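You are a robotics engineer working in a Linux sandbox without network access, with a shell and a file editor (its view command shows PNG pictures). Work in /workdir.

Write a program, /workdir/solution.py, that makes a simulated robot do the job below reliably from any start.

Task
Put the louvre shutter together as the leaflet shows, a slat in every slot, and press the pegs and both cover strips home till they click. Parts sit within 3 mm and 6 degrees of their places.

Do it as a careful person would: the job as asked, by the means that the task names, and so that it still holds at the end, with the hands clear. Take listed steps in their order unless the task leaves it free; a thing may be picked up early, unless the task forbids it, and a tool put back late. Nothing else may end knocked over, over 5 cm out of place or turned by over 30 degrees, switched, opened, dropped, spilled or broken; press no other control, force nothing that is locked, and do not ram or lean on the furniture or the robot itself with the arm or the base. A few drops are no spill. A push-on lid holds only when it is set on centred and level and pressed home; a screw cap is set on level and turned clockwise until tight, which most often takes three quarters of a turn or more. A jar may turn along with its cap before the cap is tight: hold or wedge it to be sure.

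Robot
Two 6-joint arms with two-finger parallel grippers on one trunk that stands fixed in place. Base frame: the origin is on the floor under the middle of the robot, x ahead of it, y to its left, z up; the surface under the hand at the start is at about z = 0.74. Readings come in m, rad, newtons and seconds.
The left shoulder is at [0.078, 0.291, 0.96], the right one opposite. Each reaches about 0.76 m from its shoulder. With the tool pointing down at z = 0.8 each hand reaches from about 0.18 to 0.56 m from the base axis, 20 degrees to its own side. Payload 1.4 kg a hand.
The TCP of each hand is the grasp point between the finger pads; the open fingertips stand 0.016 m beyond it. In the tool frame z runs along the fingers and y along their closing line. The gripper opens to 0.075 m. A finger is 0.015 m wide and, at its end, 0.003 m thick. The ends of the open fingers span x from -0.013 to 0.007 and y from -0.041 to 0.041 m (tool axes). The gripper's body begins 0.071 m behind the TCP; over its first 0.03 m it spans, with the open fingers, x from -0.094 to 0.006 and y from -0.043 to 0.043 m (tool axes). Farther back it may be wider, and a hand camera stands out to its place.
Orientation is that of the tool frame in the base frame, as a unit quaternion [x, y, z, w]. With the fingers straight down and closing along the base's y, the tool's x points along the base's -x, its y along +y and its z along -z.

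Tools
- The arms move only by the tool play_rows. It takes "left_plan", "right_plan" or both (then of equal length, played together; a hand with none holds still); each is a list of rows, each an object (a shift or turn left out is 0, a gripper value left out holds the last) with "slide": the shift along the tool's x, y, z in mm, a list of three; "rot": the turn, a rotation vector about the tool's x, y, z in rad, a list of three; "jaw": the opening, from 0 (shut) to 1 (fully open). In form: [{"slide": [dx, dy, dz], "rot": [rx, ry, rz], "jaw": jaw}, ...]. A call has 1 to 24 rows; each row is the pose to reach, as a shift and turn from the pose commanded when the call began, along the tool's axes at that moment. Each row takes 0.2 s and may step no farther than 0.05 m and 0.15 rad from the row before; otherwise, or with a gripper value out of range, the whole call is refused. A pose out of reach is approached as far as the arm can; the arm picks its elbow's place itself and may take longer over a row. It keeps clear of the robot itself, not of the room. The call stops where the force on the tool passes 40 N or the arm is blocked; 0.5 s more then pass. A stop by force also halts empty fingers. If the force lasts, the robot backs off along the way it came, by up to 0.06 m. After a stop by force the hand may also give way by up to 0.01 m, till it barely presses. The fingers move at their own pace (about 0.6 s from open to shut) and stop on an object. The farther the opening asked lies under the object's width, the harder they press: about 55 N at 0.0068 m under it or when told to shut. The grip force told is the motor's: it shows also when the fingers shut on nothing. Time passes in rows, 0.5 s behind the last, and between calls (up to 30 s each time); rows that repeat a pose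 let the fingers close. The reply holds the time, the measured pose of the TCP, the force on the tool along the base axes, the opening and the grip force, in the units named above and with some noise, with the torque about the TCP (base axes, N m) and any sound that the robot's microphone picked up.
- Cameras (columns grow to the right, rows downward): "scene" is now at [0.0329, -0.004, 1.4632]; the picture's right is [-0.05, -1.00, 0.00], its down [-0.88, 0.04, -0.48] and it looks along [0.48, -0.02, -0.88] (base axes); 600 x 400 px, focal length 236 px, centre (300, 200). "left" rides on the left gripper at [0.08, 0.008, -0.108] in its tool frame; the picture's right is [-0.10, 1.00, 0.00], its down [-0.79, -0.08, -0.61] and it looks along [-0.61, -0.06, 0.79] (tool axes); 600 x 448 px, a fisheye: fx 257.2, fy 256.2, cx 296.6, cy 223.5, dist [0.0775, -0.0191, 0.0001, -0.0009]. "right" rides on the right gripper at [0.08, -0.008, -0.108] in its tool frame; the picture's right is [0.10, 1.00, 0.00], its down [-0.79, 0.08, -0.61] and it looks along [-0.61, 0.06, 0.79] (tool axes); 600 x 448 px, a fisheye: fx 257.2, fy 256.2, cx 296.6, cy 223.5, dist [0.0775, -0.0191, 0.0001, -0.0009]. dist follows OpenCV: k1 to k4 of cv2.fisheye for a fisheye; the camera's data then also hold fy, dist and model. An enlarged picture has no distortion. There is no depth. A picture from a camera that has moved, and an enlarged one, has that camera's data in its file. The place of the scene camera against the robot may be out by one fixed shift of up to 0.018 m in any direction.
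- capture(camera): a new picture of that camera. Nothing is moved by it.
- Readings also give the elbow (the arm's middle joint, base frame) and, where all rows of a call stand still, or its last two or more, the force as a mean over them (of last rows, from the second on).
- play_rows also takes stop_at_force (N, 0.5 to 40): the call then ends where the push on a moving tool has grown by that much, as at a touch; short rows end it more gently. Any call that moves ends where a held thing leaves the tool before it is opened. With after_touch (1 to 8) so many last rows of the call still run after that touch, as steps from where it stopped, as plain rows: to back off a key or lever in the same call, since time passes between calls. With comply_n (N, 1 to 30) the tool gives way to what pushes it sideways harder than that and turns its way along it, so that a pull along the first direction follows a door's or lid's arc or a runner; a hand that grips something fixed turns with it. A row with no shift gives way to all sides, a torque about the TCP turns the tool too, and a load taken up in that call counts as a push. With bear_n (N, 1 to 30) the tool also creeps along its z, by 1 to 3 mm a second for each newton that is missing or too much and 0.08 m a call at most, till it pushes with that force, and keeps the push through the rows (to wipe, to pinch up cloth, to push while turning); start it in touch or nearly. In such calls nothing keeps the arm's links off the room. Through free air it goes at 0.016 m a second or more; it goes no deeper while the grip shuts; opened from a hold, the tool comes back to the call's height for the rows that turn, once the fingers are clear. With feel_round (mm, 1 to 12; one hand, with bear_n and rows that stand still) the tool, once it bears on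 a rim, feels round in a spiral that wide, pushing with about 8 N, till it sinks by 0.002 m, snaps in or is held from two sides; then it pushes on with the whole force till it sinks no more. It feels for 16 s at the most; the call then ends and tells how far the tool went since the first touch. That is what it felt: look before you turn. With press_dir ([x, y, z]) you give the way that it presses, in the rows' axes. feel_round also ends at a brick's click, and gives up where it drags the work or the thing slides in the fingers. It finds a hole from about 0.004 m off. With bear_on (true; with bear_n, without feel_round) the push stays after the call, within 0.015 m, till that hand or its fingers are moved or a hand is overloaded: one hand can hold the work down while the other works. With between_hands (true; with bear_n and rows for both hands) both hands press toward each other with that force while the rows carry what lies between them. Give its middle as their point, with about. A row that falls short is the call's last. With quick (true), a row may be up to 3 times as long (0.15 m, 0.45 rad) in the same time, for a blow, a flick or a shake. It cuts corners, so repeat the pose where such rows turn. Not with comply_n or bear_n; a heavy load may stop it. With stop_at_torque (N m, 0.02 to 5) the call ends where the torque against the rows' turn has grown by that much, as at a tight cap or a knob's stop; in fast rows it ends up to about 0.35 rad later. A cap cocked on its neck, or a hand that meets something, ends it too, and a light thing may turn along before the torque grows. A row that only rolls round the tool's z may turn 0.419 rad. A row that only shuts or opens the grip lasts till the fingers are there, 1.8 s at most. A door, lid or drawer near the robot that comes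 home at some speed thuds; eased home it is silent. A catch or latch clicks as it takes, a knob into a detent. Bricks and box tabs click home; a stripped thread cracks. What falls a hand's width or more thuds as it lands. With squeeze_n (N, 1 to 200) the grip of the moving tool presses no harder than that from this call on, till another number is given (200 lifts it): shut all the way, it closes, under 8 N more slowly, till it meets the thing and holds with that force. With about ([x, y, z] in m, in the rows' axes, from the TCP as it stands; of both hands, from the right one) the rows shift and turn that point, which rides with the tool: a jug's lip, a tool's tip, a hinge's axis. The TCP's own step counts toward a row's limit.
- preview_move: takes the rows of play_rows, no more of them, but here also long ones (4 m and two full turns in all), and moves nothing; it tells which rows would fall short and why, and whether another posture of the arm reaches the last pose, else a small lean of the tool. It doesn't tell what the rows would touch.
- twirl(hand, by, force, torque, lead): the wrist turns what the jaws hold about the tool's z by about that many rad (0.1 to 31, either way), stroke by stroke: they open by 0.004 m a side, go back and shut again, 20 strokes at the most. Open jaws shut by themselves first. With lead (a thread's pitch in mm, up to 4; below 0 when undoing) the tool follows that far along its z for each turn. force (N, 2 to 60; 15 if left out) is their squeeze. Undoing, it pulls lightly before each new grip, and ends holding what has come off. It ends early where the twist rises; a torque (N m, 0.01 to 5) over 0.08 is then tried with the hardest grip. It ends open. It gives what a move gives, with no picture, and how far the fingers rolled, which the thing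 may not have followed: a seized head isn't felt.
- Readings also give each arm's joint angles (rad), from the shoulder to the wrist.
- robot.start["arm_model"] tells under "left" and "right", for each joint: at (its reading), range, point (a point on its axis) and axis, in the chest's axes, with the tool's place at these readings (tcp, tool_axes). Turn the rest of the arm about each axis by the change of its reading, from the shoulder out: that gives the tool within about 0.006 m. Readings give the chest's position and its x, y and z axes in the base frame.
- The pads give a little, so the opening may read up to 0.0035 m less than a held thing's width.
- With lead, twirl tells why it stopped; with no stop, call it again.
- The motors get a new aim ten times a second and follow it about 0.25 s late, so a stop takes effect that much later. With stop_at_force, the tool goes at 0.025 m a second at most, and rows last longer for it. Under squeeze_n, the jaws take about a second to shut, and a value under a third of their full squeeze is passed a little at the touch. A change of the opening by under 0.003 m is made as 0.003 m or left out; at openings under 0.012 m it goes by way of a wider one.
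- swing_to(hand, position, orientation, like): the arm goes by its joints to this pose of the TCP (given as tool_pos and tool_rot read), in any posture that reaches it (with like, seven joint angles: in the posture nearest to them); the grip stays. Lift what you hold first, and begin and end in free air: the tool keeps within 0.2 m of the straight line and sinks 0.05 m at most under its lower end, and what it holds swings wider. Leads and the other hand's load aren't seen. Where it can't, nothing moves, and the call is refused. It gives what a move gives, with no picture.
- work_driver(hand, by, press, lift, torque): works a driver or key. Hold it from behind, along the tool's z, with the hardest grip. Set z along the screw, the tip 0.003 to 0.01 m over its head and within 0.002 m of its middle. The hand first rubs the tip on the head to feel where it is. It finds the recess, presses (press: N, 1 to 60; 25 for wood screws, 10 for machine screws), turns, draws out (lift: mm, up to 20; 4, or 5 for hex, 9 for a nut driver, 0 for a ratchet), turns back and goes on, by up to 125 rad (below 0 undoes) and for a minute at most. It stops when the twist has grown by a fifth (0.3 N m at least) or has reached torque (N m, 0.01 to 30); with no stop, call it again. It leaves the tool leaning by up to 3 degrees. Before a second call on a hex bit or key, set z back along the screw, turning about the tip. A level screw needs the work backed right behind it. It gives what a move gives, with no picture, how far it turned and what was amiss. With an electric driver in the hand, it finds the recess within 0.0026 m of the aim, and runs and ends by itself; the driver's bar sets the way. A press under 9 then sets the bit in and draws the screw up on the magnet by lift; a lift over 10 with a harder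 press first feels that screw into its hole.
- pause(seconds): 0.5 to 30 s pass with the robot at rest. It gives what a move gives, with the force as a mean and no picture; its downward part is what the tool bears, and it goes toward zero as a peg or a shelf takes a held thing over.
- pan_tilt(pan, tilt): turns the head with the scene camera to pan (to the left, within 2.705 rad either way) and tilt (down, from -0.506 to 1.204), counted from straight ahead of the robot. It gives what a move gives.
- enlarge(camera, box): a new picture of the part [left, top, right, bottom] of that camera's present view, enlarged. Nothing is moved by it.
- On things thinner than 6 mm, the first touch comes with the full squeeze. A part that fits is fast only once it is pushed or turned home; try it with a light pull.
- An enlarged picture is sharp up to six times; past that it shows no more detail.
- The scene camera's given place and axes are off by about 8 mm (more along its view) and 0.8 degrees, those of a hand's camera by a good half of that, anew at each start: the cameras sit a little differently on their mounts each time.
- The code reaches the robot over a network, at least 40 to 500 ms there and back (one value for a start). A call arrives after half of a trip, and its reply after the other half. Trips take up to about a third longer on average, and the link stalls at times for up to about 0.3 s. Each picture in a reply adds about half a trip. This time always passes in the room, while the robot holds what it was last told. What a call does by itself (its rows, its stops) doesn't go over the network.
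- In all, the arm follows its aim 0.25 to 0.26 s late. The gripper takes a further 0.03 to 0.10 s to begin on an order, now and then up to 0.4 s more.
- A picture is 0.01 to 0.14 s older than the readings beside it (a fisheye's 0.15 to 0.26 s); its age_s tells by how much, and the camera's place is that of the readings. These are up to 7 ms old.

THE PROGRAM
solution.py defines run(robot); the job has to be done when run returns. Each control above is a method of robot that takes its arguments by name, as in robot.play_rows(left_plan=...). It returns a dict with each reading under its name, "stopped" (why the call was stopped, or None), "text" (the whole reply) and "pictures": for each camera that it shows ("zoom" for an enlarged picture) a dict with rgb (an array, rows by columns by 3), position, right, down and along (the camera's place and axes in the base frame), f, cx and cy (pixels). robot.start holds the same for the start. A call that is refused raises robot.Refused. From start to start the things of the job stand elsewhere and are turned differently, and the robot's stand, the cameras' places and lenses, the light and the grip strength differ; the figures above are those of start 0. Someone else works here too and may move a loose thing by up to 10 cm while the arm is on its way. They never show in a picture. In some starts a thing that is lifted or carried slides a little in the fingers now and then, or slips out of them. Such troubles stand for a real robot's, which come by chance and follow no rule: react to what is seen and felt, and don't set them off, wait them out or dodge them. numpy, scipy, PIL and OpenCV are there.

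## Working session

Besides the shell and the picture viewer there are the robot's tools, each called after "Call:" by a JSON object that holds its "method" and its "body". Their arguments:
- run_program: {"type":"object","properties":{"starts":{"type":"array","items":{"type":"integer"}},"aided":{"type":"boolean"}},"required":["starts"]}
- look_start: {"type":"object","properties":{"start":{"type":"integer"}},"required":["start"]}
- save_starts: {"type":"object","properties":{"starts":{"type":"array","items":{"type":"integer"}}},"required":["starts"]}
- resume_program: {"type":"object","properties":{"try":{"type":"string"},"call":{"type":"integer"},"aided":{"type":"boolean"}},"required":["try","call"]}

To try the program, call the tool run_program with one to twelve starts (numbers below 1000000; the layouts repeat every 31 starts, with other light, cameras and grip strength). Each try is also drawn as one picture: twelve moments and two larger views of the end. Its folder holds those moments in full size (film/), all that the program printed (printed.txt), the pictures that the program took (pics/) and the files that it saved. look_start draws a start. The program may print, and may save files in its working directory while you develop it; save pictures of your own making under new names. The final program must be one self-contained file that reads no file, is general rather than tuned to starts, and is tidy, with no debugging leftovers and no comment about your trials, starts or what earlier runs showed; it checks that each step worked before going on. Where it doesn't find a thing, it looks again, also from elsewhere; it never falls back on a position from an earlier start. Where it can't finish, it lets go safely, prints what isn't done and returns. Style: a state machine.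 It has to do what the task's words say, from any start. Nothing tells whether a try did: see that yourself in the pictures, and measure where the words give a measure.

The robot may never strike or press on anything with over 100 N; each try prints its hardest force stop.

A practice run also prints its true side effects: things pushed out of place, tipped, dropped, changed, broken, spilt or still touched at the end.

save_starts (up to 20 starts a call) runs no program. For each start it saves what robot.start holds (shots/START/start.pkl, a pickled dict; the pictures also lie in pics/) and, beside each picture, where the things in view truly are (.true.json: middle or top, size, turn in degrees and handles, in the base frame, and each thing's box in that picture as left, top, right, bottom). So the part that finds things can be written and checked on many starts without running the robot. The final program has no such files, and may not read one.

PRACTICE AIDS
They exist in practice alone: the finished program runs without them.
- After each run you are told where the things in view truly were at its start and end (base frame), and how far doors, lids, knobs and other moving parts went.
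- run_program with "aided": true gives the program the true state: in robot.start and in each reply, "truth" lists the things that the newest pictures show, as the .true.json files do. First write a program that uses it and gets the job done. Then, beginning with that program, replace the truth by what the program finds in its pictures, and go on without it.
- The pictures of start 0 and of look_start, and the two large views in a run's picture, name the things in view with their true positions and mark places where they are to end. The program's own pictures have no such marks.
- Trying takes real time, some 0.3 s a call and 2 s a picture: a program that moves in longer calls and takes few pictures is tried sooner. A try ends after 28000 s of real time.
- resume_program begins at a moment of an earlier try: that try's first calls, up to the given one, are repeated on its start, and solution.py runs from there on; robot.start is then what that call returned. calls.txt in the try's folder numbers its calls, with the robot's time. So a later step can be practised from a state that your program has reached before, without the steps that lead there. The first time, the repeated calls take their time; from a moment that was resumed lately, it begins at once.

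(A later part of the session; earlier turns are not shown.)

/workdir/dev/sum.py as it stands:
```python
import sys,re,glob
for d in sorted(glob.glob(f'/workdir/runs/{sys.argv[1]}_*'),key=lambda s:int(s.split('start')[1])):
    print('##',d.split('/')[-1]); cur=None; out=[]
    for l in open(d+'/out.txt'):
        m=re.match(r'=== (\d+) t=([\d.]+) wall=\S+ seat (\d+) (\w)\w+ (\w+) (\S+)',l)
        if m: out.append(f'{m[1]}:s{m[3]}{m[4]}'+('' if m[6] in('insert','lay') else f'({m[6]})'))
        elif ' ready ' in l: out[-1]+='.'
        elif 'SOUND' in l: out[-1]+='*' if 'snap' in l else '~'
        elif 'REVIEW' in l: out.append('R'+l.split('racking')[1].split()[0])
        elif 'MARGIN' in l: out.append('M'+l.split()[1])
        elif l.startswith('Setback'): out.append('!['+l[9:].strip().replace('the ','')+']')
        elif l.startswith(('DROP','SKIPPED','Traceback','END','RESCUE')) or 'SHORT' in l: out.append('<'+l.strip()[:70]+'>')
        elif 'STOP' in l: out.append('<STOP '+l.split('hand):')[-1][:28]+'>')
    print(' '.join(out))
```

Call:
{"method": "run_program", "body": {"starts": [0,3,4,9,10,11,12,13,14,15,16,18], "aided": true}}

```text
start 0: the program ran to its end; ended at 956 s after 618 calls; force stops 0; side effects: none; picture: runs/035_start0/film.png
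truly, at the start (base frame, m): slotted stile middle [0.308, -0.033, 0.756], turned -86.0 degrees; slotted stile middle [0.387, -0.454, 0.756], turned 1.0 degrees; tenoned rail middle [0.458, -0.167, 0.756], turned -4.0 degrees; tenoned rail middle [0.508, -0.011, 0.756], turned 78.0 degrees; louvre slat middle [0.274, 0.231, 0.768], turned -5.0 degrees; louvre slat middle [0.307, 0.228, 0.768], turned -5.0 degrees; louvre slat middle [0.34, 0.225, 0.768], turned -5.0 degrees; louvre slat middle [0.373, 0.223, 0.768], turned -5.0 degrees; louvre slat middle [0.406, 0.22, 0.768], turned -5.0 degrees; louvre slat middle [0.439, 0.217, 0.768], turned -5.0 degrees; louvre slat middle [0.472, 0.214, 0.768], turned -5.0 degrees; louvre slat middle [0.505, 0.211, 0.768], turned -5.0 degrees; louvre slat middle [0.537, 0.209, 0.768], turned -5.0 degrees; walnut peg middle [0.33, -0.258, 0.765], turned 100.0 degrees; walnut peg middle [0.335, -0.29, 0.765], turned 100.0 degrees; walnut peg middle [0.341, -0.321, 0.765], turned 100.0 degrees
truly, at the end (base frame, m): slotted stile middle [0.291, -0.064, 0.756], turned 90.0 degrees; slotted stile middle [0.448, -0.062, 0.756], turned 90.0 degrees; tenoned rail middle [0.369, -0.2, 0.756], turned -90.0 degrees; tenoned rail middle [0.37, 0.074, 0.756], turned 90.0 degrees; louvre slat middle [0.369, 0.037, 0.757], turned 91.0 degrees; louvre slat middle [0.369, 0.012, 0.757], turned 91.0 degrees; louvre slat middle [0.368, -0.013, 0.757], turned 91.0 degrees; louvre slat middle [0.368, -0.038, 0.757], turned 91.0 degrees; louvre slat middle [0.37, -0.063, 0.757], turned 91.0 degrees; louvre slat middle [0.369, -0.088, 0.757], turned 91.0 degrees; louvre slat middle [0.37, -0.113, 0.757], turned -89.0 degrees; louvre slat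 middle [0.368, -0.138, 0.757], turned -89.0 degrees; louvre slat middle [0.368, -0.163, 0.757], turned -89.0 degrees; walnut peg middle [0.296, 0.073, 0.764], turned -11.0 degrees; walnut peg middle [0.292, -0.191, 0.776], turned 12.0 degrees; walnut peg middle [0.443, -0.199, 0.764], turned 130.0 degrees

start 3: the program ran to its end; ended at 1103 s after 684 calls; force stops 0; side effects: none; picture: runs/035_start3/film.png
truly, at the start (base frame, m): slotted stile middle [0.481, 0.12, 0.756], turned 167.0 degrees; slotted stile middle [0.526, -0.371, 0.756], turned 3.0 degrees; tenoned rail middle [0.516, -0.039, 0.756], turned 162.0 degrees; tenoned rail middle [0.629, -0.093, 0.756], turned 12.0 degrees; louvre slat middle [0.376, 0.267, 0.768], turned 2.0 degrees; louvre slat middle [0.409, 0.268, 0.768], turned 2.0 degrees; louvre slat middle [0.442, 0.269, 0.768], turned 2.0 degrees; louvre slat middle [0.475, 0.27, 0.768], turned 2.0 degrees; louvre slat middle [0.508, 0.271, 0.768], turned 2.0 degrees; louvre slat middle [0.541, 0.272, 0.768], turned 2.0 degrees; louvre slat middle [0.574, 0.273, 0.768], turned 2.0 degrees; louvre slat middle [0.606, 0.274, 0.768], turned 2.0 degrees; louvre slat middle [0.639, 0.275, 0.768], turned 2.0 degrees; walnut peg middle [0.446, -0.188, 0.765], turned 121.0 degrees; walnut peg middle [0.463, -0.215, 0.765], turned 121.0 degrees; walnut peg middle [0.479, -0.243, 0.765], turned 121.0 degrees
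truly, at the end (base frame, m): slotted stile middle [0.315, 0.005, 0.756], turned 91.0 degrees; slotted stile middle [0.472, 0.008, 0.756], turned 91.0 degrees; tenoned rail middle [0.391, 0.143, 0.756], turned -89.0 degrees; tenoned rail middle [0.396, -0.131, 0.756], turned 91.0 degrees; louvre slat middle [0.391, 0.106, 0.757], turned 91.0 degrees; louvre slat middle [0.392, 0.081, 0.757], turned 91.0 degrees; louvre slat middle [0.392, 0.056, 0.757], turned 91.0 degrees; louvre slat middle [0.393, 0.031, 0.757], turned -89.0 degrees; louvre slat middle [0.393, 0.006, 0.757], turned -89.0 degrees; louvre slat middle [0.394, -0.019, 0.757], turned -89.0 degrees; louvre slat middle [0.394, -0.044, 0.757], turned -89.0 degrees; louvre slat middle [0.394, -0.069, 0.757], turned -89.0 degrees; louvre slat middle [0.395, -0.094, 0.757], turned -89.0 degrees; walnut peg middle [0.317, 0.142, 0.764], turned -169.0 degrees; walnut peg middle [0.466, 0.145, 0.764], turned 152.0 degrees; walnut peg middle [0.322, -0.132, 0.764], turned -29.0 degrees

start 4: the program ran to its end; ended at 2037 s after 1141 calls; force stops 0; side effects: none; picture: runs/035_start4/film.png
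truly, at the start (base frame, m): slotted stile middle [0.515, 0.067, 0.756], turned -160.0 degrees; slotted stile middle [0.499, -0.082, 0.756], turned 4.0 degrees; tenoned rail middle [0.626, -0.228, 0.756], turned -89.0 degrees; tenoned rail middle [0.589, -0.3, 0.756], turned 91.0 degrees; louvre slat middle [0.367, 0.236, 0.768], turned 0.0 degrees; louvre slat middle [0.4, 0.236, 0.768], turned 0.0 degrees; louvre slat middle [0.433, 0.236, 0.768], turned 0.0 degrees; louvre slat middle [0.466, 0.236, 0.768], turned 0.0 degrees; louvre slat middle [0.499, 0.236, 0.768], turned 0.0 degrees; louvre slat middle [0.532, 0.236, 0.768], turned 0.0 degrees; louvre slat middle [0.565, 0.236, 0.768], turned 0.0 degrees; louvre slat middle [0.598, 0.235, 0.768], turned 0.0 degrees; louvre slat middle [0.631, 0.235, 0.768], turned 0.0 degrees; walnut peg middle [0.431, -0.224, 0.765], turned 71.0 degrees; walnut peg middle [0.42, -0.254, 0.765], turned 71.0 degrees; walnut peg middle [0.41, -0.284, 0.765], turned 71.0 degrees
truly, at the end (base frame, m): slotted stile middle [0.325, -0.031, 0.756], turned 126.0 degrees; slotted stile middle [0.52, -0.391, 0.756], turned 1.0 degrees; tenoned rail middle [0.625, -0.233, 0.756], turned -92.0 degrees; tenoned rail middle [0.565, -0.313, 0.756], turned 91.0 degrees; louvre slat middle [0.37, 0.256, 0.768], turned -3.0 degrees; louvre slat middle [0.404, 0.266, 0.768], turned -4.0 degrees; louvre slat middle [0.437, 0.268, 0.768], turned -3.0 degrees; louvre slat middle [0.469, 0.26, 0.768], turned -3.0 degrees; louvre slat middle [0.502, 0.248, 0.768], turned -4.0 degrees; louvre slat middle [0.535, 0.246, 0.768], turned -4.0 degrees; louvre slat middle [0.567, 0.244, 0.768], turned -4.0 degrees; louvre slat middle [0.6,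 0.242, 0.768], turned -4.0 degrees; louvre slat middle [0.633, 0.239, 0.768], turned -4.0 degrees; walnut peg middle [0.431, -0.227, 0.765], turned 61.0 degrees; walnut peg middle [0.421, -0.258, 0.766], turned 55.0 degrees; walnut peg middle [0.41, -0.287, 0.765], turned 67.0 degrees

start 9: the program ran to its end; ended at 1219 s after 652 calls; force stops 0; side effects: none; picture: runs/035_start9/film.png
truly, at the start (base frame, m): slotted stile middle [0.628, -0.046, 0.756], turned 95.0 degrees; slotted stile middle [0.637, -0.311, 0.756], turned -162.0 degrees; tenoned rail middle [0.566, -0.442, 0.756], turned 86.0 degrees; tenoned rail middle [0.474, -0.017, 0.756], turned 83.0 degrees; louvre slat middle [0.388, 0.216, 0.768], turned 3.0 degrees; louvre slat middle [0.421, 0.218, 0.768], turned 3.0 degrees; louvre slat middle [0.454, 0.22, 0.768], turned 3.0 degrees; louvre slat middle [0.487, 0.222, 0.768], turned 3.0 degrees; louvre slat middle [0.52, 0.224, 0.768], turned 3.0 degrees; louvre slat middle [0.553, 0.226, 0.768], turned 3.0 degrees; louvre slat middle [0.586, 0.228, 0.768], turned 3.0 degrees; louvre slat middle [0.619, 0.23, 0.768], turned 3.0 degrees; louvre slat middle [0.652, 0.232, 0.768], turned 3.0 degrees; walnut peg middle [0.409, -0.294, 0.765], turned 103.0 degrees; walnut peg middle [0.416, -0.325, 0.765], turned 103.0 degrees; walnut peg middle [0.424, -0.356, 0.765], turned 103.0 degrees
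truly, at the end (base frame, m): slotted stile middle [0.356, -0.094, 0.756], turned 91.0 degrees; slotted stile middle [0.513, -0.092, 0.756], turned 91.0 degrees; tenoned rail middle [0.437, -0.23, 0.756], turned 91.0 degrees; tenoned rail middle [0.433, 0.044, 0.756], turned 91.0 degrees; louvre slat middle [0.433, 0.007, 0.757], turned 91.0 degrees; louvre slat middle [0.434, -0.018, 0.757], turned 91.0 degrees; louvre slat middle [0.434, -0.043, 0.757], turned 91.0 degrees; louvre slat middle [0.434, -0.068, 0.757], turned -89.0 degrees; louvre slat middle [0.435, -0.093, 0.757], turned -89.0 degrees; louvre slat middle [0.436, -0.118, 0.757], turned -89.0 degrees; louvre slat middle [0.435, -0.143, 0.757], turned -89.0 degrees; louvre slat middle [0.435, -0.168, 0.757], turned -89.0 degrees; louvre slat middle [0.436, -0.193, 0.757], turned 91.0 degrees; walnut peg middle [0.359, 0.043, 0.764], turned 171.0 degrees; walnut peg middle [0.507, 0.045, 0.764], turned 133.0 degrees; walnut peg middle [0.362, -0.231, 0.764], turned -50.0 degrees

start 10: the program ran to its end; ended at 201 s after 102 calls; force stops 0; side effects: lv rail is still touched; picture: runs/035_start10/film.png
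truly, at the start (base frame, m): slotted stile middle [0.519, 0.062, 0.756], turned 18.0 degrees; slotted stile middle [0.523, -0.372, 0.756], turned 12.0 degrees; tenoned rail middle [0.443, -0.088, 0.756], turned -81.0 degrees; tenoned rail middle [0.644, -0.118, 0.756], turned -151.0 degrees; louvre slat middle [0.442, 0.279, 0.768], turned -2.0 degrees; louvre slat middle [0.475, 0.278, 0.768], turned -2.0 degrees; louvre slat middle [0.508, 0.278, 0.768], turned -2.0 degrees; louvre slat middle [0.541, 0.277, 0.768], turned -2.0 degrees; louvre slat middle [0.574, 0.276, 0.768], turned -2.0 degrees; louvre slat middle [0.607, 0.275, 0.768], turned -2.0 degrees; louvre slat middle [0.64, 0.274, 0.768], turned -2.0 degrees; louvre slat middle [0.673, 0.273, 0.768], turned -2.0 degrees; louvre slat middle [0.706, 0.272, 0.768], turned -2.0 degrees; walnut peg middle [0.445, -0.188, 0.765], turned 78.0 degrees; walnut peg middle [0.438, -0.22, 0.765], turned 78.0 degrees; walnut peg middle [0.432, -0.251, 0.765], turned 78.0 degrees
truly, at the end (base frame, m): slotted stile middle [0.342, 0.027, 0.756], turned 83.0 degrees; slotted stile middle [0.523, -0.372, 0.756], turned 12.0 degrees; tenoned rail middle [0.437, 0.155, 0.756], turned 84.0 degrees; tenoned rail middle [0.391, -0.158, 0.764], turned -90.0 degrees; louvre slat middle [0.442, 0.279, 0.768], turned -2.0 degrees; louvre slat middle [0.475, 0.278, 0.768], turned -2.0 degrees; louvre slat middle [0.508, 0.278, 0.768], turned -2.0 degrees; louvre slat middle [0.541, 0.277, 0.768], turned -2.0 degrees; louvre slat middle [0.574, 0.276, 0.768], turned -2.0 degrees; louvre slat middle [0.607, 0.275, 0.768], turned -2.0 degrees; louvre slat middle [0.64, 0.274, 0.768], turned -2.0 degrees; louvre slat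 middle [0.673, 0.273, 0.768], turned -2.0 degrees; louvre slat middle [0.706, 0.272, 0.768], turned -2.0 degrees; walnut peg middle [0.435, -0.2, 0.765], turned 82.0 degrees; walnut peg middle [0.43, -0.232, 0.765], turned 82.0 degrees; walnut peg middle [0.426, -0.263, 0.765], turned 82.0 degrees

start 11: the program ran to its end; ended at 631 s after 293 calls; force stops 0; side effects: none; picture: runs/035_start11/film.png
truly, at the start (base frame, m): slotted stile middle [0.598, -0.072, 0.756], turned -84.0 degrees; slotted stile middle [0.493, -0.388, 0.756], turned -1.0 degrees; tenoned rail middle [0.458, -0.053, 0.756], turned -137.0 degrees; tenoned rail middle [0.514, -0.45, 0.756], turned 85.0 degrees; louvre slat middle [0.347, 0.194, 0.768], turned 6.0 degrees; louvre slat middle [0.38, 0.197, 0.768], turned 6.0 degrees; louvre slat middle [0.413, 0.2, 0.768], turned 6.0 degrees; louvre slat middle [0.445, 0.203, 0.768], turned 6.0 degrees; louvre slat middle [0.478, 0.206, 0.768], turned 6.0 degrees; louvre slat middle [0.511, 0.21, 0.768], turned 6.0 degrees; louvre slat middle [0.544, 0.213, 0.768], turned 6.0 degrees; louvre slat middle [0.577, 0.216, 0.768], turned 6.0 degrees; louvre slat middle [0.61, 0.219, 0.768], turned 6.0 degrees; walnut peg middle [0.307, -0.189, 0.765], turned 92.0 degrees; walnut peg middle [0.309, -0.221, 0.765], turned 92.0 degrees; walnut peg middle [0.31, -0.253, 0.765], turned 92.0 degrees
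truly, at the end (base frame, m): slotted stile middle [0.344, -0.107, 0.756], turned 103.0 degrees; slotted stile middle [0.497, -0.07, 0.756], turned 103.0 degrees; tenoned rail middle [0.39, 0.045, 0.756], turned -76.0 degrees; tenoned rail middle [0.451, -0.222, 0.756], turned 104.0 degrees; louvre slat middle [0.347, 0.194, 0.768], turned 6.0 degrees; louvre slat middle [0.38, 0.197, 0.768], turned 6.0 degrees; louvre slat middle [0.413, 0.2, 0.768], turned 6.0 degrees; louvre slat middle [0.445, 0.203, 0.768], turned 6.0 degrees; louvre slat middle [0.478, 0.206, 0.768], turned 6.0 degrees; louvre slat middle [0.511, 0.21, 0.768], turned 6.0 degrees; louvre slat middle [0.544, 0.213, 0.768], turned 6.0 degrees; louvre slat middle [0.577, 0.216, 0.768], turned 6.0 degrees; louvre slat middle [0.61, 0.219, 0.768], turned 6.0 degrees; walnut peg middle [0.307, -0.189, 0.765], turned 91.0 degrees; walnut peg middle [0.308, -0.221, 0.765], turned 91.0 degrees; walnut peg middle [0.308, -0.253, 0.765], turned 91.0 degrees

start 12: the program ran to its end; ended at 1176 s after 723 calls; force stops 0; side effects: none; picture: runs/035_start12/film.png
truly, at the start (base frame, m): slotted stile middle [0.696, -0.009, 0.756], turned -89.0 degrees; slotted stile middle [0.663, -0.354, 0.756], turned -5.0 degrees; tenoned rail middle [0.48, -0.051, 0.756], turned 130.0 degrees; tenoned rail middle [0.569, -0.2, 0.756], turned 123.0 degrees; louvre slat middle [0.359, 0.207, 0.768], turned 4.0 degrees; louvre slat middle [0.392, 0.209, 0.768], turned 4.0 degrees; louvre slat middle [0.425, 0.211, 0.768], turned 4.0 degrees; louvre slat middle [0.458, 0.214, 0.768], turned 4.0 degrees; louvre slat middle [0.491, 0.216, 0.768], turned 4.0 degrees; louvre slat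 middle [0.524, 0.218, 0.768], turned 4.0 degrees; louvre slat middle [0.557, 0.221, 0.768], turned 4.0 degrees; louvre slat middle [0.59, 0.223, 0.768], turned 4.0 degrees; louvre slat middle [0.623, 0.225, 0.768], turned 4.0 degrees; walnut peg middle [0.391, -0.184, 0.765], turned 98.0 degrees; walnut peg middle [0.395, -0.216, 0.765], turned 98.0 degrees; walnut peg middle [0.4, -0.247, 0.765], turned 98.0 degrees
truly, at the end (base frame, m): slotted stile middle [0.418, -0.081, 0.756], turned 112.0 degrees; slotted stile middle [0.563, -0.022, 0.756], turned 112.0 degrees; tenoned rail middle [0.44, 0.076, 0.756], turned 112.0 degrees; tenoned rail middle [0.541, -0.179, 0.756], turned 112.0 degrees; louvre slat middle [0.454, 0.042, 0.757], turned 112.0 degrees; louvre slat middle [0.462, 0.018, 0.757], turned 112.0 degrees; louvre slat middle [0.473, -0.005, 0.757], turned 112.0 degrees; louvre slat middle [0.482, -0.028, 0.757], turned 112.0 degrees; louvre slat middle [0.49, -0.052, 0.757], turned 112.0 degrees; louvre slat middle [0.5, -0.075, 0.757], turned -68.0 degrees; louvre slat middle [0.509, -0.098, 0.757], turned -68.0 degrees; louvre slat middle [0.518, -0.121, 0.757], turned -68.0 degrees; louvre slat middle [0.527, -0.145, 0.757], turned -68.0 degrees; walnut peg middle [0.509, 0.103, 0.764], turned 152.0 degrees; walnut peg middle [0.61, -0.151, 0.764], turned 91.0 degrees; walnut peg middle [0.472, -0.206, 0.764], turned -68.0 degrees

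start 13: the program ran to its end; ended at 1107 s after 668 calls; force stops 0; side effects: none; picture: runs/035_start13/film.png
truly, at the start (base frame, m): slotted stile middle [0.554, -0.085, 0.756], turned -92.0 degrees; slotted stile middle [0.55, -0.471, 0.756], turned 166.0 degrees; tenoned rail middle [0.646, -0.086, 0.756], turned -180.0 degrees; tenoned rail middle [0.424, -0.079, 0.756], turned 172.0 degrees; louvre slat middle [0.382, 0.178, 0.768], turned -6.0 degrees; louvre slat middle [0.415, 0.175, 0.768], turned -6.0 degrees; louvre slat middle [0.448, 0.171, 0.768], turned -6.0 degrees; louvre slat middle [0.481, 0.168, 0.768], turned -6.0 degrees; louvre slat middle [0.513, 0.165, 0.768], turned -6.0 degrees; louvre slat middle [0.546, 0.162, 0.768], turned -6.0 degrees; louvre slat middle [0.579, 0.158, 0.768], turned -6.0 degrees; louvre slat middle [0.612, 0.155, 0.768], turned -6.0 degrees; louvre slat middle [0.645, 0.152, 0.768], turned -6.0 degrees; walnut peg middle [0.327, -0.193, 0.765], turned 106.0 degrees; walnut peg middle [0.336, -0.223, 0.765], turned 106.0 degrees; walnut peg middle [0.345, -0.254, 0.765], turned 106.0 degrees
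truly, at the end (base frame, m): slotted stile middle [0.373, -0.155, 0.756], turned 111.0 degrees; slotted stile middle [0.519, -0.099, 0.756], turned 111.0 degrees; tenoned rail middle [0.397, 0.001, 0.756], turned -69.0 degrees; tenoned rail middle [0.495, -0.254, 0.756], turned 111.0 degrees; louvre slat middle [0.411, -0.033, 0.757], turned 111.0 degrees; louvre slat middle [0.419, -0.057, 0.757], turned 111.0 degrees; louvre slat middle [0.429, -0.08, 0.757], turned 111.0 degrees; louvre slat middle [0.438, -0.103, 0.757], turned 111.0 degrees; louvre slat middle [0.446, -0.127, 0.757], turned -69.0 degrees; louvre slat middle [0.455, -0.15, 0.757], turned -69.0 degrees; louvre slat middle [0.464, -0.174, 0.757], turned -69.0 degrees; louvre slat middle [0.473, -0.197, 0.757], turned -69.0 degrees; louvre slat middle [0.483, -0.22, 0.757], turned 111.0 degrees; walnut peg middle [0.328, -0.025, 0.764], turned 130.0 degrees; walnut peg middle [0.467, 0.028, 0.764], turned 161.0 degrees; walnut peg middle [0.426, -0.281, 0.764], turned 109.0 degrees

start 14: the program ran to its end; ended at 1296 s after 764 calls; force stops 0; side effects: none; picture: runs/035_start14/film.png
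truly, at the start (base frame, m): slotted stile middle [0.631, -0.093, 0.756], turned -95.0 degrees; slotted stile middle [0.686, -0.451, 0.756], turned 154.0 degrees; tenoned rail middle [0.4, -0.056, 0.756], turned -180.0 degrees; tenoned rail middle [0.509, -0.025, 0.756], turned 163.0 degrees; louvre slat middle [0.386, 0.17, 0.768], turned -3.0 degrees; louvre slat middle [0.419, 0.169, 0.768], turned -3.0 degrees; louvre slat middle [0.452, 0.167, 0.768], turned -3.0 degrees; louvre slat middle [0.485, 0.165, 0.768], turned -3.0 degrees; louvre slat middle [0.517, 0.163, 0.768], turned -3.0 degrees; louvre slat middle [0.55, 0.162, 0.768], turned -3.0 degrees; louvre slat middle [0.583, 0.16, 0.768], turned -3.0 degrees; louvre slat middle [0.616, 0.158, 0.768], turned -3.0 degrees; louvre slat middle [0.649, 0.156, 0.768], turned -3.0 degrees; walnut peg middle [0.408, -0.2, 0.765], turned 69.0 degrees; walnut peg middle [0.396, -0.23, 0.765], turned 69.0 degrees; walnut peg middle [0.385, -0.26, 0.765], turned 69.0 degrees
truly, at the end (base frame, m): slotted stile middle [0.448, -0.164, 0.756], turned 122.0 degrees; slotted stile middle [0.58, -0.08, 0.756], turned 122.0 degrees; tenoned rail middle [0.587, -0.238, 0.756], turned 123.0 degrees; tenoned rail middle [0.441, -0.006, 0.756], turned -57.0 degrees; louvre slat middle [0.461, -0.038, 0.757], turned 123.0 degrees; louvre slat middle [0.475, -0.059, 0.757], turned 123.0 degrees; louvre slat middle [0.488, -0.08, 0.757], turned 123.0 degrees; louvre slat middle [0.501, -0.101, 0.757], turned 123.0 degrees; louvre slat middle [0.514, -0.122, 0.757], turned 123.0 degrees; louvre slat middle [0.527, -0.144, 0.757], turned 123.0 degrees; louvre slat middle [0.542, -0.164, 0.757], turned 123.0 degrees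; louvre slat middle [0.555, -0.185, 0.757], turned 123.0 degrees; louvre slat middle [0.568, -0.207, 0.757], turned 123.0 degrees; walnut peg middle [0.65, -0.198, 0.764], turned 81.0 degrees; walnut peg middle [0.525, -0.278, 0.764], turned -118.0 degrees; walnut peg middle [0.504, 0.034, 0.764], turned 62.0 degrees

start 15: the program ran to its end; ended at 1233 s after 810 calls; force stops 0; side effects: none; picture: runs/035_start15/film.png
truly, at the start (base frame, m): slotted stile middle [0.627, -0.072, 0.756], turned -85.0 degrees; slotted stile middle [0.558, -0.405, 0.756], turned -8.0 degrees; tenoned rail middle [0.468, -0.058, 0.756], turned -95.0 degrees; tenoned rail middle [0.514, -0.209, 0.756], turned -147.0 degrees; louvre slat middle [0.426, 0.191, 0.768], turned 9.0 degrees; louvre slat middle [0.458, 0.197, 0.768], turned 9.0 degrees; louvre slat middle [0.491, 0.202, 0.768], turned 9.0 degrees; louvre slat middle [0.523, 0.207, 0.768], turned 9.0 degrees; louvre slat middle [0.556, 0.212, 0.768], turned 9.0 degrees; louvre slat middle [0.588, 0.218, 0.768], turned 9.0 degrees; louvre slat middle [0.621, 0.223, 0.768], turned 9.0 degrees; louvre slat middle [0.653, 0.228, 0.768], turned 9.0 degrees; louvre slat middle [0.686, 0.234, 0.768], turned 9.0 degrees; walnut peg middle [0.379, -0.197, 0.765], turned 99.0 degrees; walnut peg middle [0.384, -0.228, 0.765], turned 99.0 degrees; walnut peg middle [0.389, -0.26, 0.765], turned 99.0 degrees
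truly, at the end (base frame, m): slotted stile middle [0.44, -0.212, 0.756], turned 112.0 degrees; slotted stile middle [0.585, -0.153, 0.756], turned 112.0 degrees; tenoned rail middle [0.461, -0.055, 0.756], turned 112.0 degrees; tenoned rail middle [0.564, -0.309, 0.756], turned -68.0 degrees; louvre slat middle [0.476, -0.09, 0.757], turned 112.0 degrees; louvre slat middle [0.484, -0.113, 0.757], turned 112.0 degrees; louvre slat middle [0.493, -0.137, 0.757], turned 112.0 degrees; louvre slat middle [0.503, -0.16, 0.757], turned 112.0 degrees; louvre slat middle [0.512, -0.183, 0.757], turned 112.0 degrees; louvre slat middle [0.521, -0.206, 0.757], turned 112.0 degrees; louvre slat middle [0.532, -0.229, 0.757], turned -68.0 degrees; louvre slat middle [0.541, -0.252, 0.757], turned 112.0 degrees; louvre slat middle [0.55, -0.276, 0.757], turned 112.0 degrees; walnut peg middle [0.53, -0.027, 0.764], turned 111.0 degrees; walnut peg middle [0.393, -0.084, 0.764], turned -48.0 degrees; walnut peg middle [0.633, -0.281, 0.764], turned 52.0 degrees

start 16: the program ran to its end; ended at 1045 s after 623 calls; force stops 0; side effects: none; picture: runs/035_start16/film.png
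truly, at the start (base frame, m): slotted stile middle [0.646, -0.199, 0.756], turned -88.0 degrees; slotted stile middle [0.514, -0.484, 0.756], turned 0.0 degrees; tenoned rail middle [0.411, -0.194, 0.756], turned 11.0 degrees; tenoned rail middle [0.496, -0.08, 0.756], turned 6.0 degrees; louvre slat middle [0.413, 0.152, 0.768], turned -3.0 degrees; louvre slat middle [0.446, 0.151, 0.768], turned -3.0 degrees; louvre slat middle [0.479, 0.149, 0.768], turned -3.0 degrees; louvre slat middle [0.512, 0.148, 0.768], turned -3.0 degrees; louvre slat middle [0.545, 0.147, 0.768], turned -3.0 degrees; louvre slat middle [0.578, 0.145, 0.768], turned -3.0 degrees; louvre slat middle [0.611, 0.144, 0.768], turned -3.0 degrees; louvre slat middle [0.644, 0.142, 0.768], turned -3.0 degrees; louvre slat middle [0.677, 0.141, 0.768], turned -3.0 degrees; walnut peg middle [0.419, -0.342, 0.765], turned 123.0 degrees; walnut peg middle [0.437, -0.368, 0.765], turned 123.0 degrees; walnut peg middle [0.454, -0.395, 0.765], turned 123.0 degrees
truly, at the end (base frame, m): slotted stile middle [0.367, -0.117, 0.756], turned 90.0 degrees; slotted stile middle [0.524, -0.115, 0.756], turned 90.0 degrees; tenoned rail middle [0.447, -0.253, 0.756], turned -89.0 degrees; tenoned rail middle [0.444, 0.021, 0.756], turned 91.0 degrees; louvre slat middle [0.445, -0.016, 0.757], turned 91.0 degrees; louvre slat middle [0.444, -0.041, 0.757], turned 91.0 degrees; louvre slat middle [0.445, -0.066, 0.757], turned 91.0 degrees; louvre slat middle [0.446, -0.091, 0.757], turned -89.0 degrees; louvre slat middle [0.444, -0.116, 0.757], turned -89.0 degrees; louvre slat middle [0.446, -0.141, 0.757], turned -89.0 degrees; louvre slat middle [0.445, -0.166, 0.757], turned -89.0 degrees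; louvre slat middle [0.445, -0.191, 0.757], turned -89.0 degrees; louvre slat middle [0.445, -0.216, 0.757], turned 91.0 degrees; walnut peg middle [0.37, 0.02, 0.764], turned -8.0 degrees; walnut peg middle [0.519, 0.022, 0.764], turned -169.0 degrees; walnut peg middle [0.372, -0.254, 0.764], turned 132.0 degrees

start 18: the program ran to its end; ended at 1625 s after 851 calls; force stops 0; side effects: none; picture: runs/035_start18/film.png
truly, at the start (base frame, m): slotted stile middle [0.529, -0.046, 0.756], turned -20.0 degrees; slotted stile middle [0.501, -0.352, 0.756], turned 0.0 degrees; tenoned rail middle [0.446, 0.083, 0.756], turned 88.0 degrees; tenoned rail middle [0.695, -0.236, 0.756], turned -99.0 degrees; louvre slat middle [0.409, 0.192, 0.768], turned 14.0 degrees; louvre slat middle [0.441, 0.2, 0.768], turned 14.0 degrees; louvre slat middle [0.473, 0.208, 0.768], turned 14.0 degrees; louvre slat middle [0.505, 0.216, 0.768], turned 14.0 degrees; louvre slat middle [0.537, 0.224, 0.768], turned 14.0 degrees; louvre slat middle [0.569, 0.233, 0.768], turned 14.0 degrees; louvre slat middle [0.601, 0.241, 0.768], turned 14.0 degrees; louvre slat middle [0.633, 0.249, 0.768], turned 14.0 degrees; louvre slat middle [0.665, 0.257, 0.768], turned 14.0 degrees; walnut peg middle [0.447, -0.161, 0.765], turned 95.0 degrees; walnut peg middle [0.449, -0.193, 0.765], turned 95.0 degrees; walnut peg middle [0.452, -0.225, 0.765], turned 95.0 degrees
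truly, at the end (base frame, m): slotted stile middle [0.486, -0.115, 0.756], turned 120.0 degrees; slotted stile middle [0.622, -0.036, 0.756], turned 120.0 degrees; tenoned rail middle [0.486, 0.044, 0.756], turned 120.0 degrees; tenoned rail middle [0.622, -0.194, 0.756], turned -60.0 degrees; louvre slat middle [0.505, 0.011, 0.757], turned 120.0 degrees; louvre slat middle [0.517, -0.01, 0.757], turned 120.0 degrees; louvre slat middle [0.604, -0.162, 0.757], turned -60.0 degrees; louvre slat middle [0.529, -0.032, 0.757], turned 120.0 degrees; louvre slat middle [0.541, -0.054, 0.757], turned -60.0 degrees; louvre slat middle [0.553, -0.076, 0.757], turned -60.0 degrees; louvre slat middle [0.567, -0.097, 0.757], turned 120.0 degrees; louvre slat middle [0.578, -0.12, 0.757], turned 120.0 degrees; louvre slat middle [0.592, -0.14, 0.757], turned 120.0 degrees; walnut peg middle [0.558, -0.232, 0.764], turned 80.0 degrees; walnut peg middle [0.686, -0.157, 0.764], turned 99.0 degrees; walnut peg middle [0.55, 0.081, 0.764], turned 105.0 degrees
```

```bash
cd /workdir; python3 dev/sum.py 035 | cut -c1-1800
```

```text
## 035_start0
18:s0r 34:s1l.. 72:s2r. 108:s3r...... 173:s4r.* 198:s5r...* 227:s6r........... 287:s6l(mend) 314:s6r(tamp) 323:s6r(tamp) ![peg does not go home] <RESCUE back in place None> <SKIPPED peg> 345:s7r...* 372:s8l... 396:s9l. 415:s10l..... 448:s11l.. 469:s12l.... 500:s13l... 523:s14l.. 544:s15l...... 579:s16l... 607:s16l(tamp) R1.9 <Traceback (most recent call last):>
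## 035_start3
18:s0r(rake) 27:s0l 44:s1l. 79:s2r. 116:s3r.. 161:s4r...* 190:s5r...* 220:s6r..* 245:s7r...* 273:s8l(draw) 285:s8l... 312:s9l... 344:s9l(tamp) 352:s10l(draw) 363:s10l... 390:s11l.... 428:s12l.... 459:s13l... 482:s14l. 501:s15l. 520:s16l... 555:s16l(tamp) R2.7 565:s17r(square) R-0.1 584:s15l(tamp) R-0.1 595:s17l... 617:s17r(tamp)* 628:s18l... 670:s18r(tamp)* R-0.3 <END [1, 1, 1, 1, 1, 1, 1, 1, 1, 1, 1, 1, 1, 1, 1, 1, 1, 1, 1]>
## 035_start4
18:s0r(lay!) <STOP  the held thing left the too> ![right hand was stopped on its way] <DROP stile [ 491.9 -255.4  860.7]> 32:s0r(lay!) 47:s0l 63:s1r..................... ![rail does not enter its seat] 167:s1r................... ![rail does not enter its seat] 263:s1r(lay!) 278:s1r(lay!) 293:s1r(lay!) 308:s1r(lay!) 323:s1r(lay!) 338:s1r(lay!) 353:s1r(lay!) 368:s1r(lay!) 383:s1r(lay!) 398:s1r(lay!) 413:s1r(lay!) 428:s1r(lay!) 443:s1r(lay!) 458:s1r(lay!) <STOP  the held thing left the too> ![right hand was stopped on its way] <DROP rail [ 548.6 -325.3  783.3]> 472:s1r(lay!) 487:s1r(lay!) 502:s1r(lay!) 517:s1r(lay!) 532:s1r(lay!) 547:s1r(lay!) 562:s1r(lay!) 577:s1r(lay!) 592:s1r(lay!) 607:s1r(lay!) 622:s1r(lay!) 637:s1r(lay!) 652:s1r(lay!) 667:s1r(lay!) 682:s1r(lay!) 697:s1r(lay!) 712:s1r(lay!) 727:s1r(lay!) 742:s1r(lay!) 757:s1r(lay!) 772:s1r(lay!) 787:s1r(lay!) <STOP  the held thing left the too> ![right hand was stopped on its way] <DROP rail [ 541.3 -325.3  811.6]> 799:s1r(lay!) 814:s1r(lay!) 829:s1r(lay!) 844:s1r(lay!) <STOP  the held thing left the too> ![right hand was stopped on its way] <DROP rail [ 542.8 -325.4  810.5]> 856:s1r(lay!) 871:s1r(lay!) 886:s1r(lay!) 901:s1r(lay!) 916:s1r(lay!) 931:s1r(lay!) 946:s1r(lay!) 961:s1r(lay!) 976:s1r(lay!) 991:s1r(lay!) 1006:s1r(lay!) 1021:s1r(lay!) 1036:s1r(lay!) 1051:s1r(lay!)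 1066:s1r(lay!) 1081:s1r(lay!) 1096:s1r(lay!) 1111:s1r(lay!) 1126:s1r(lay!) <END [1, 0, 0, 0, 0, 0, 0, 0, 0, 0, 0, 0, 0, 0, 0, 0, 0, 0, 0]>
## 035_start9
18:s0r(lay!) 34:s0r 50:s1r.. 75:s2r.. 113:s3r(lay!) 129:s3r... 192:s4r.....* 228:s5r...* 257:s6r...* 284:s7r...* 311:s8l(draw) 323:s8l... 350:s8r(tamp) 361:s9l...... 398:s9l(tamp) 406:s10l(draw) 417:s10l... 441:s11l.. 462:s12l... 494:s13l.. 515:s14l.. 536:s15l. 555:s16l. 573:s16l(tamp) R-0.5 583:s17l... 605:s17r(tamp)* 615:s18l... 638:s18r(tamp)* R0.3 <END [1, 1, 1, 1, 1, 1, 1, 1, 1, 1, 1, 1, 1, 1, 1, 1, 1, 1, 1]>
## 035_start10
18:s0r(rake) 27:s0r(lay!) 42:s0r 57:s1l. 93:s2r <STOP  the arm was blocked; the co> ![right hand was stopped on its way] ![a pose is out of reach] ![a pose is out of reach] ![a pose is out of reach] ![a pose is out of reach] ![a pose is out of reach] ![a pose is out of reach] ![a pose is out of reach] ![a pose is out of reach] ![a pose is out of reach] <END [1, 1, 0, 0, 0, 0, 0, 0, 0, 0, 0, 0, 0, 0, 0, 0, 0, 0, 0]>
## 035_start11
18:s0r 35:s1l. 71:s2r. 107:s3r.. 158:s3l(mend) <[172] SHORT ['rm can: row 2 (row 2: the arm would meet the other arm; > ![left hand was stopped on its way] <[174] SHORT ['arm can: row 1 (row 1: the arm would meet the other arm;> <[175] SHORT ['arm can: row 1 (row 1: the arm would meet the other arm;> ![right hand was stopped on its way] 184:s3l(mend) 216:s4r ![frame is not where it was] 232:s4r ![frame is not where it was] 240:s4r ![frame is not where it was] 248:s4r ![frame is not where it was] 256:s4r ![frame is not where it was] 264:s4r ![frame is not where it was] 272:s4r ![frame is not where it was] 280:s4r ![frame is not where it was] ![peg is not where it was expected] <END [1, 1, 1, 1, 0, 0, 0, 0, 0, 0, 0, 0, 0, 0, 0, 0, 0, 0, 0]>
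## 035_start12
18:s0r(lay!) 34:s0r(lay!) 49:s0r(rake) 57:s0r 73:s1r... 99:s2r... 139:s3r(lay!) 155:s3l... 236:s4r.* 262:s5l...* 291:s6r...* 322:s7r..* 349:s8l(draw) 362:s8l... 389:s8l(tamp) 397:s9l(draw) 408:s9l... 432:s10l..... 465:s10l(tamp) 473:s11l.. 494:s12l. 513:s13l. 532:s13l(tamp) 540:s14l... 563:s14l(tamp) 571:s15l...... 606:s16l.. 626:s16l(tamp) R-0.1 636:s17l... 667:s17r(tamp) ![strip does not go home] <RESCUE back in place None> <SKIPPED strip> 686:s18l... 708:s18r(tamp) <STOP  the arm was blocked (hand o>* <STOP  the arm was blocked (hand o> R0.4 <END [1, 1, 1, 1, 1, 1, 1, 1, 1, 1, 1, 1, 1, 1, 1, 1, 1, 1, 1]>
## 035_start13
M0.0 18:s0r(rake) 27:s0r(lay!) <STOP  the held thing left the too> ![right hand was stopped on its way] <DROP rail [ 399.3 -374.5  800.7]> M0.0 40:s0r 57:s1l... 99:s2r. 135:s3r(lay!) 151:s3l... 192:s4r...* 219:s5r..* 245:s6r....* 278:s7r...* 306:s8l(draw) 319:s8l... 344:s9l...... 381:s10l(draw) 392:s10l. 412:s10l(tamp) 420:s11l.... 451:s12l...... 487:s12l(tamp) 495:s13l. 515:s13l(tamp) 523:s14l. 543:s14l(tamp) 551:s15l. 570:s15l(tamp) 578:s16l. 596:s16l(tamp) R-0.3 606:s17l.. 625:s17r(tamp)* M-4.0 635:s18l. 654:s18r(tamp)* R-0.2 <END [1, 1, 1, 1, 1, 1, 1, 1, 1, 1, 1, 1, 1, 1, 1, 1, 1, 1, 1]>
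## 035_start14
18:s0r(lay!) 34:s0r 51:s1l. 92:s2r. 127:s3r(lay!) 143:s3l.. 183:s4r.* 207:s5r...* 235:s6r......* 272:s7r.* 296:s8l(draw) 309:s8l... 335:s9l..... 378:s9r(tamp) 390:s10l(draw) 403:s10l................ 491:s10l(tamp) 499:s11l. 521:s11l(tamp) 529:s12l.. 555:s12l(tamp) 565:s13l...... 618:s14l.. 639:s14l(tamp) 647:s15l. 666:s16l. 684:s16l(tamp) R0.2 694:s17l... 716:s17r(tamp)* 726:s18l... 750:s18r(tamp)* <STOP  the arm was blocked (hand o> R0.7 <END [1, 1, 1, 1, 1, 1, 1, 1, 1, 1, 1, 1, 1, 1, 1, 1, 1, 1, 1]>
## 035_start15
18:s0r(lay!) 34:s0r 50:s1l. 84:s2r.. 122:s3r(lay!) 139:s3l. 191:s4r..* 218:s5r.* 242:s6r.* 265:s7r..* 292:s8l(draw) 305:s8l... 330:s9l........ 381:s9r(tamp) 391:s10l... 416:s10l(tamp) 424:s11l(draw) 435:s11l........... ![slat does not enter its seat] 522:s11l............ 592:s11l(tamp) 600:s12l... 626:s13l... 649:s14l... 673:s14l(tamp) 681:s15l. 700:s16l.... 732:s16l(tamp) R0.3 742:s17l... 764:s17r(tamp)* 774:s18l.. 796:s18r(tamp)* R1.0 <END [1, 1, 1, 1, 1, 1, 1, 1, 1, 1, 1, 1, 1, 1, 1, 1, 1, 1, 1]>
## 035_start16
18:s0r(lay!) 33:s0r 49:s1l. 84:s2r. 119:s3r.. 159:s4r.* 184:s5r...* 208:s6r...* 233:s7r...* 257:s8l(draw) 269:s8l.. 290:s9l...... 328:s10l..... 364:s10l(tamp) 372:s11l(draw) 383:s11l... 407:s12l... 430:s13l. 449:s14l. 468:s15l... 491:s16l.. 511:s16l(tamp) R-1.7 522:s17l(square) R0.4 540:s17l... 561:s17r(tamp)* 571:s18l...... 609:s18r(tamp)* R0.3 <END [1, 1, 1, 1, 1, 1, 1, 1, 1, 1, 1, 1, 1, 1, 1, 1, 1, 1, 1]>
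## 035_start18
M0.0 18:s0r 35:s1l. 72:s2r. M-4.0 108:s3r(lay!) M-4.0 124:s3l.. 162:s4r......* 201:s5r... <STOP  the arm was blocked; the co> M-8.0 229:s5l(mend) 300:s5l(tamp)* 312:s6r..* 338:s7r...* <STOP  the arm was blocked; the co> 367:s8l(draw) 380:s8r......... 440:s9l.............. ![slat does not enter its seat] 535:s9l. 551:s9l(tamp) 559:s10l. 580:s10l(tamp) 589:s11l........... 648:s12l(draw) 659:s12l. 680:s13l.... 715:s14l. 738:s15l.. 759:s16l. 778:s16l(tamp) ![slat does not go home] <RESCUE back in place False> <SKIPPED slat> R0.1 793:s17l... 816:s17r(tamp)* M-4.0 827:s18l... <END [1, 1, 1, 1, 1, 1, 1, 1, 1, 1, 1, 1, 1, 1, 1, 1, 1, 1, 0]>
```

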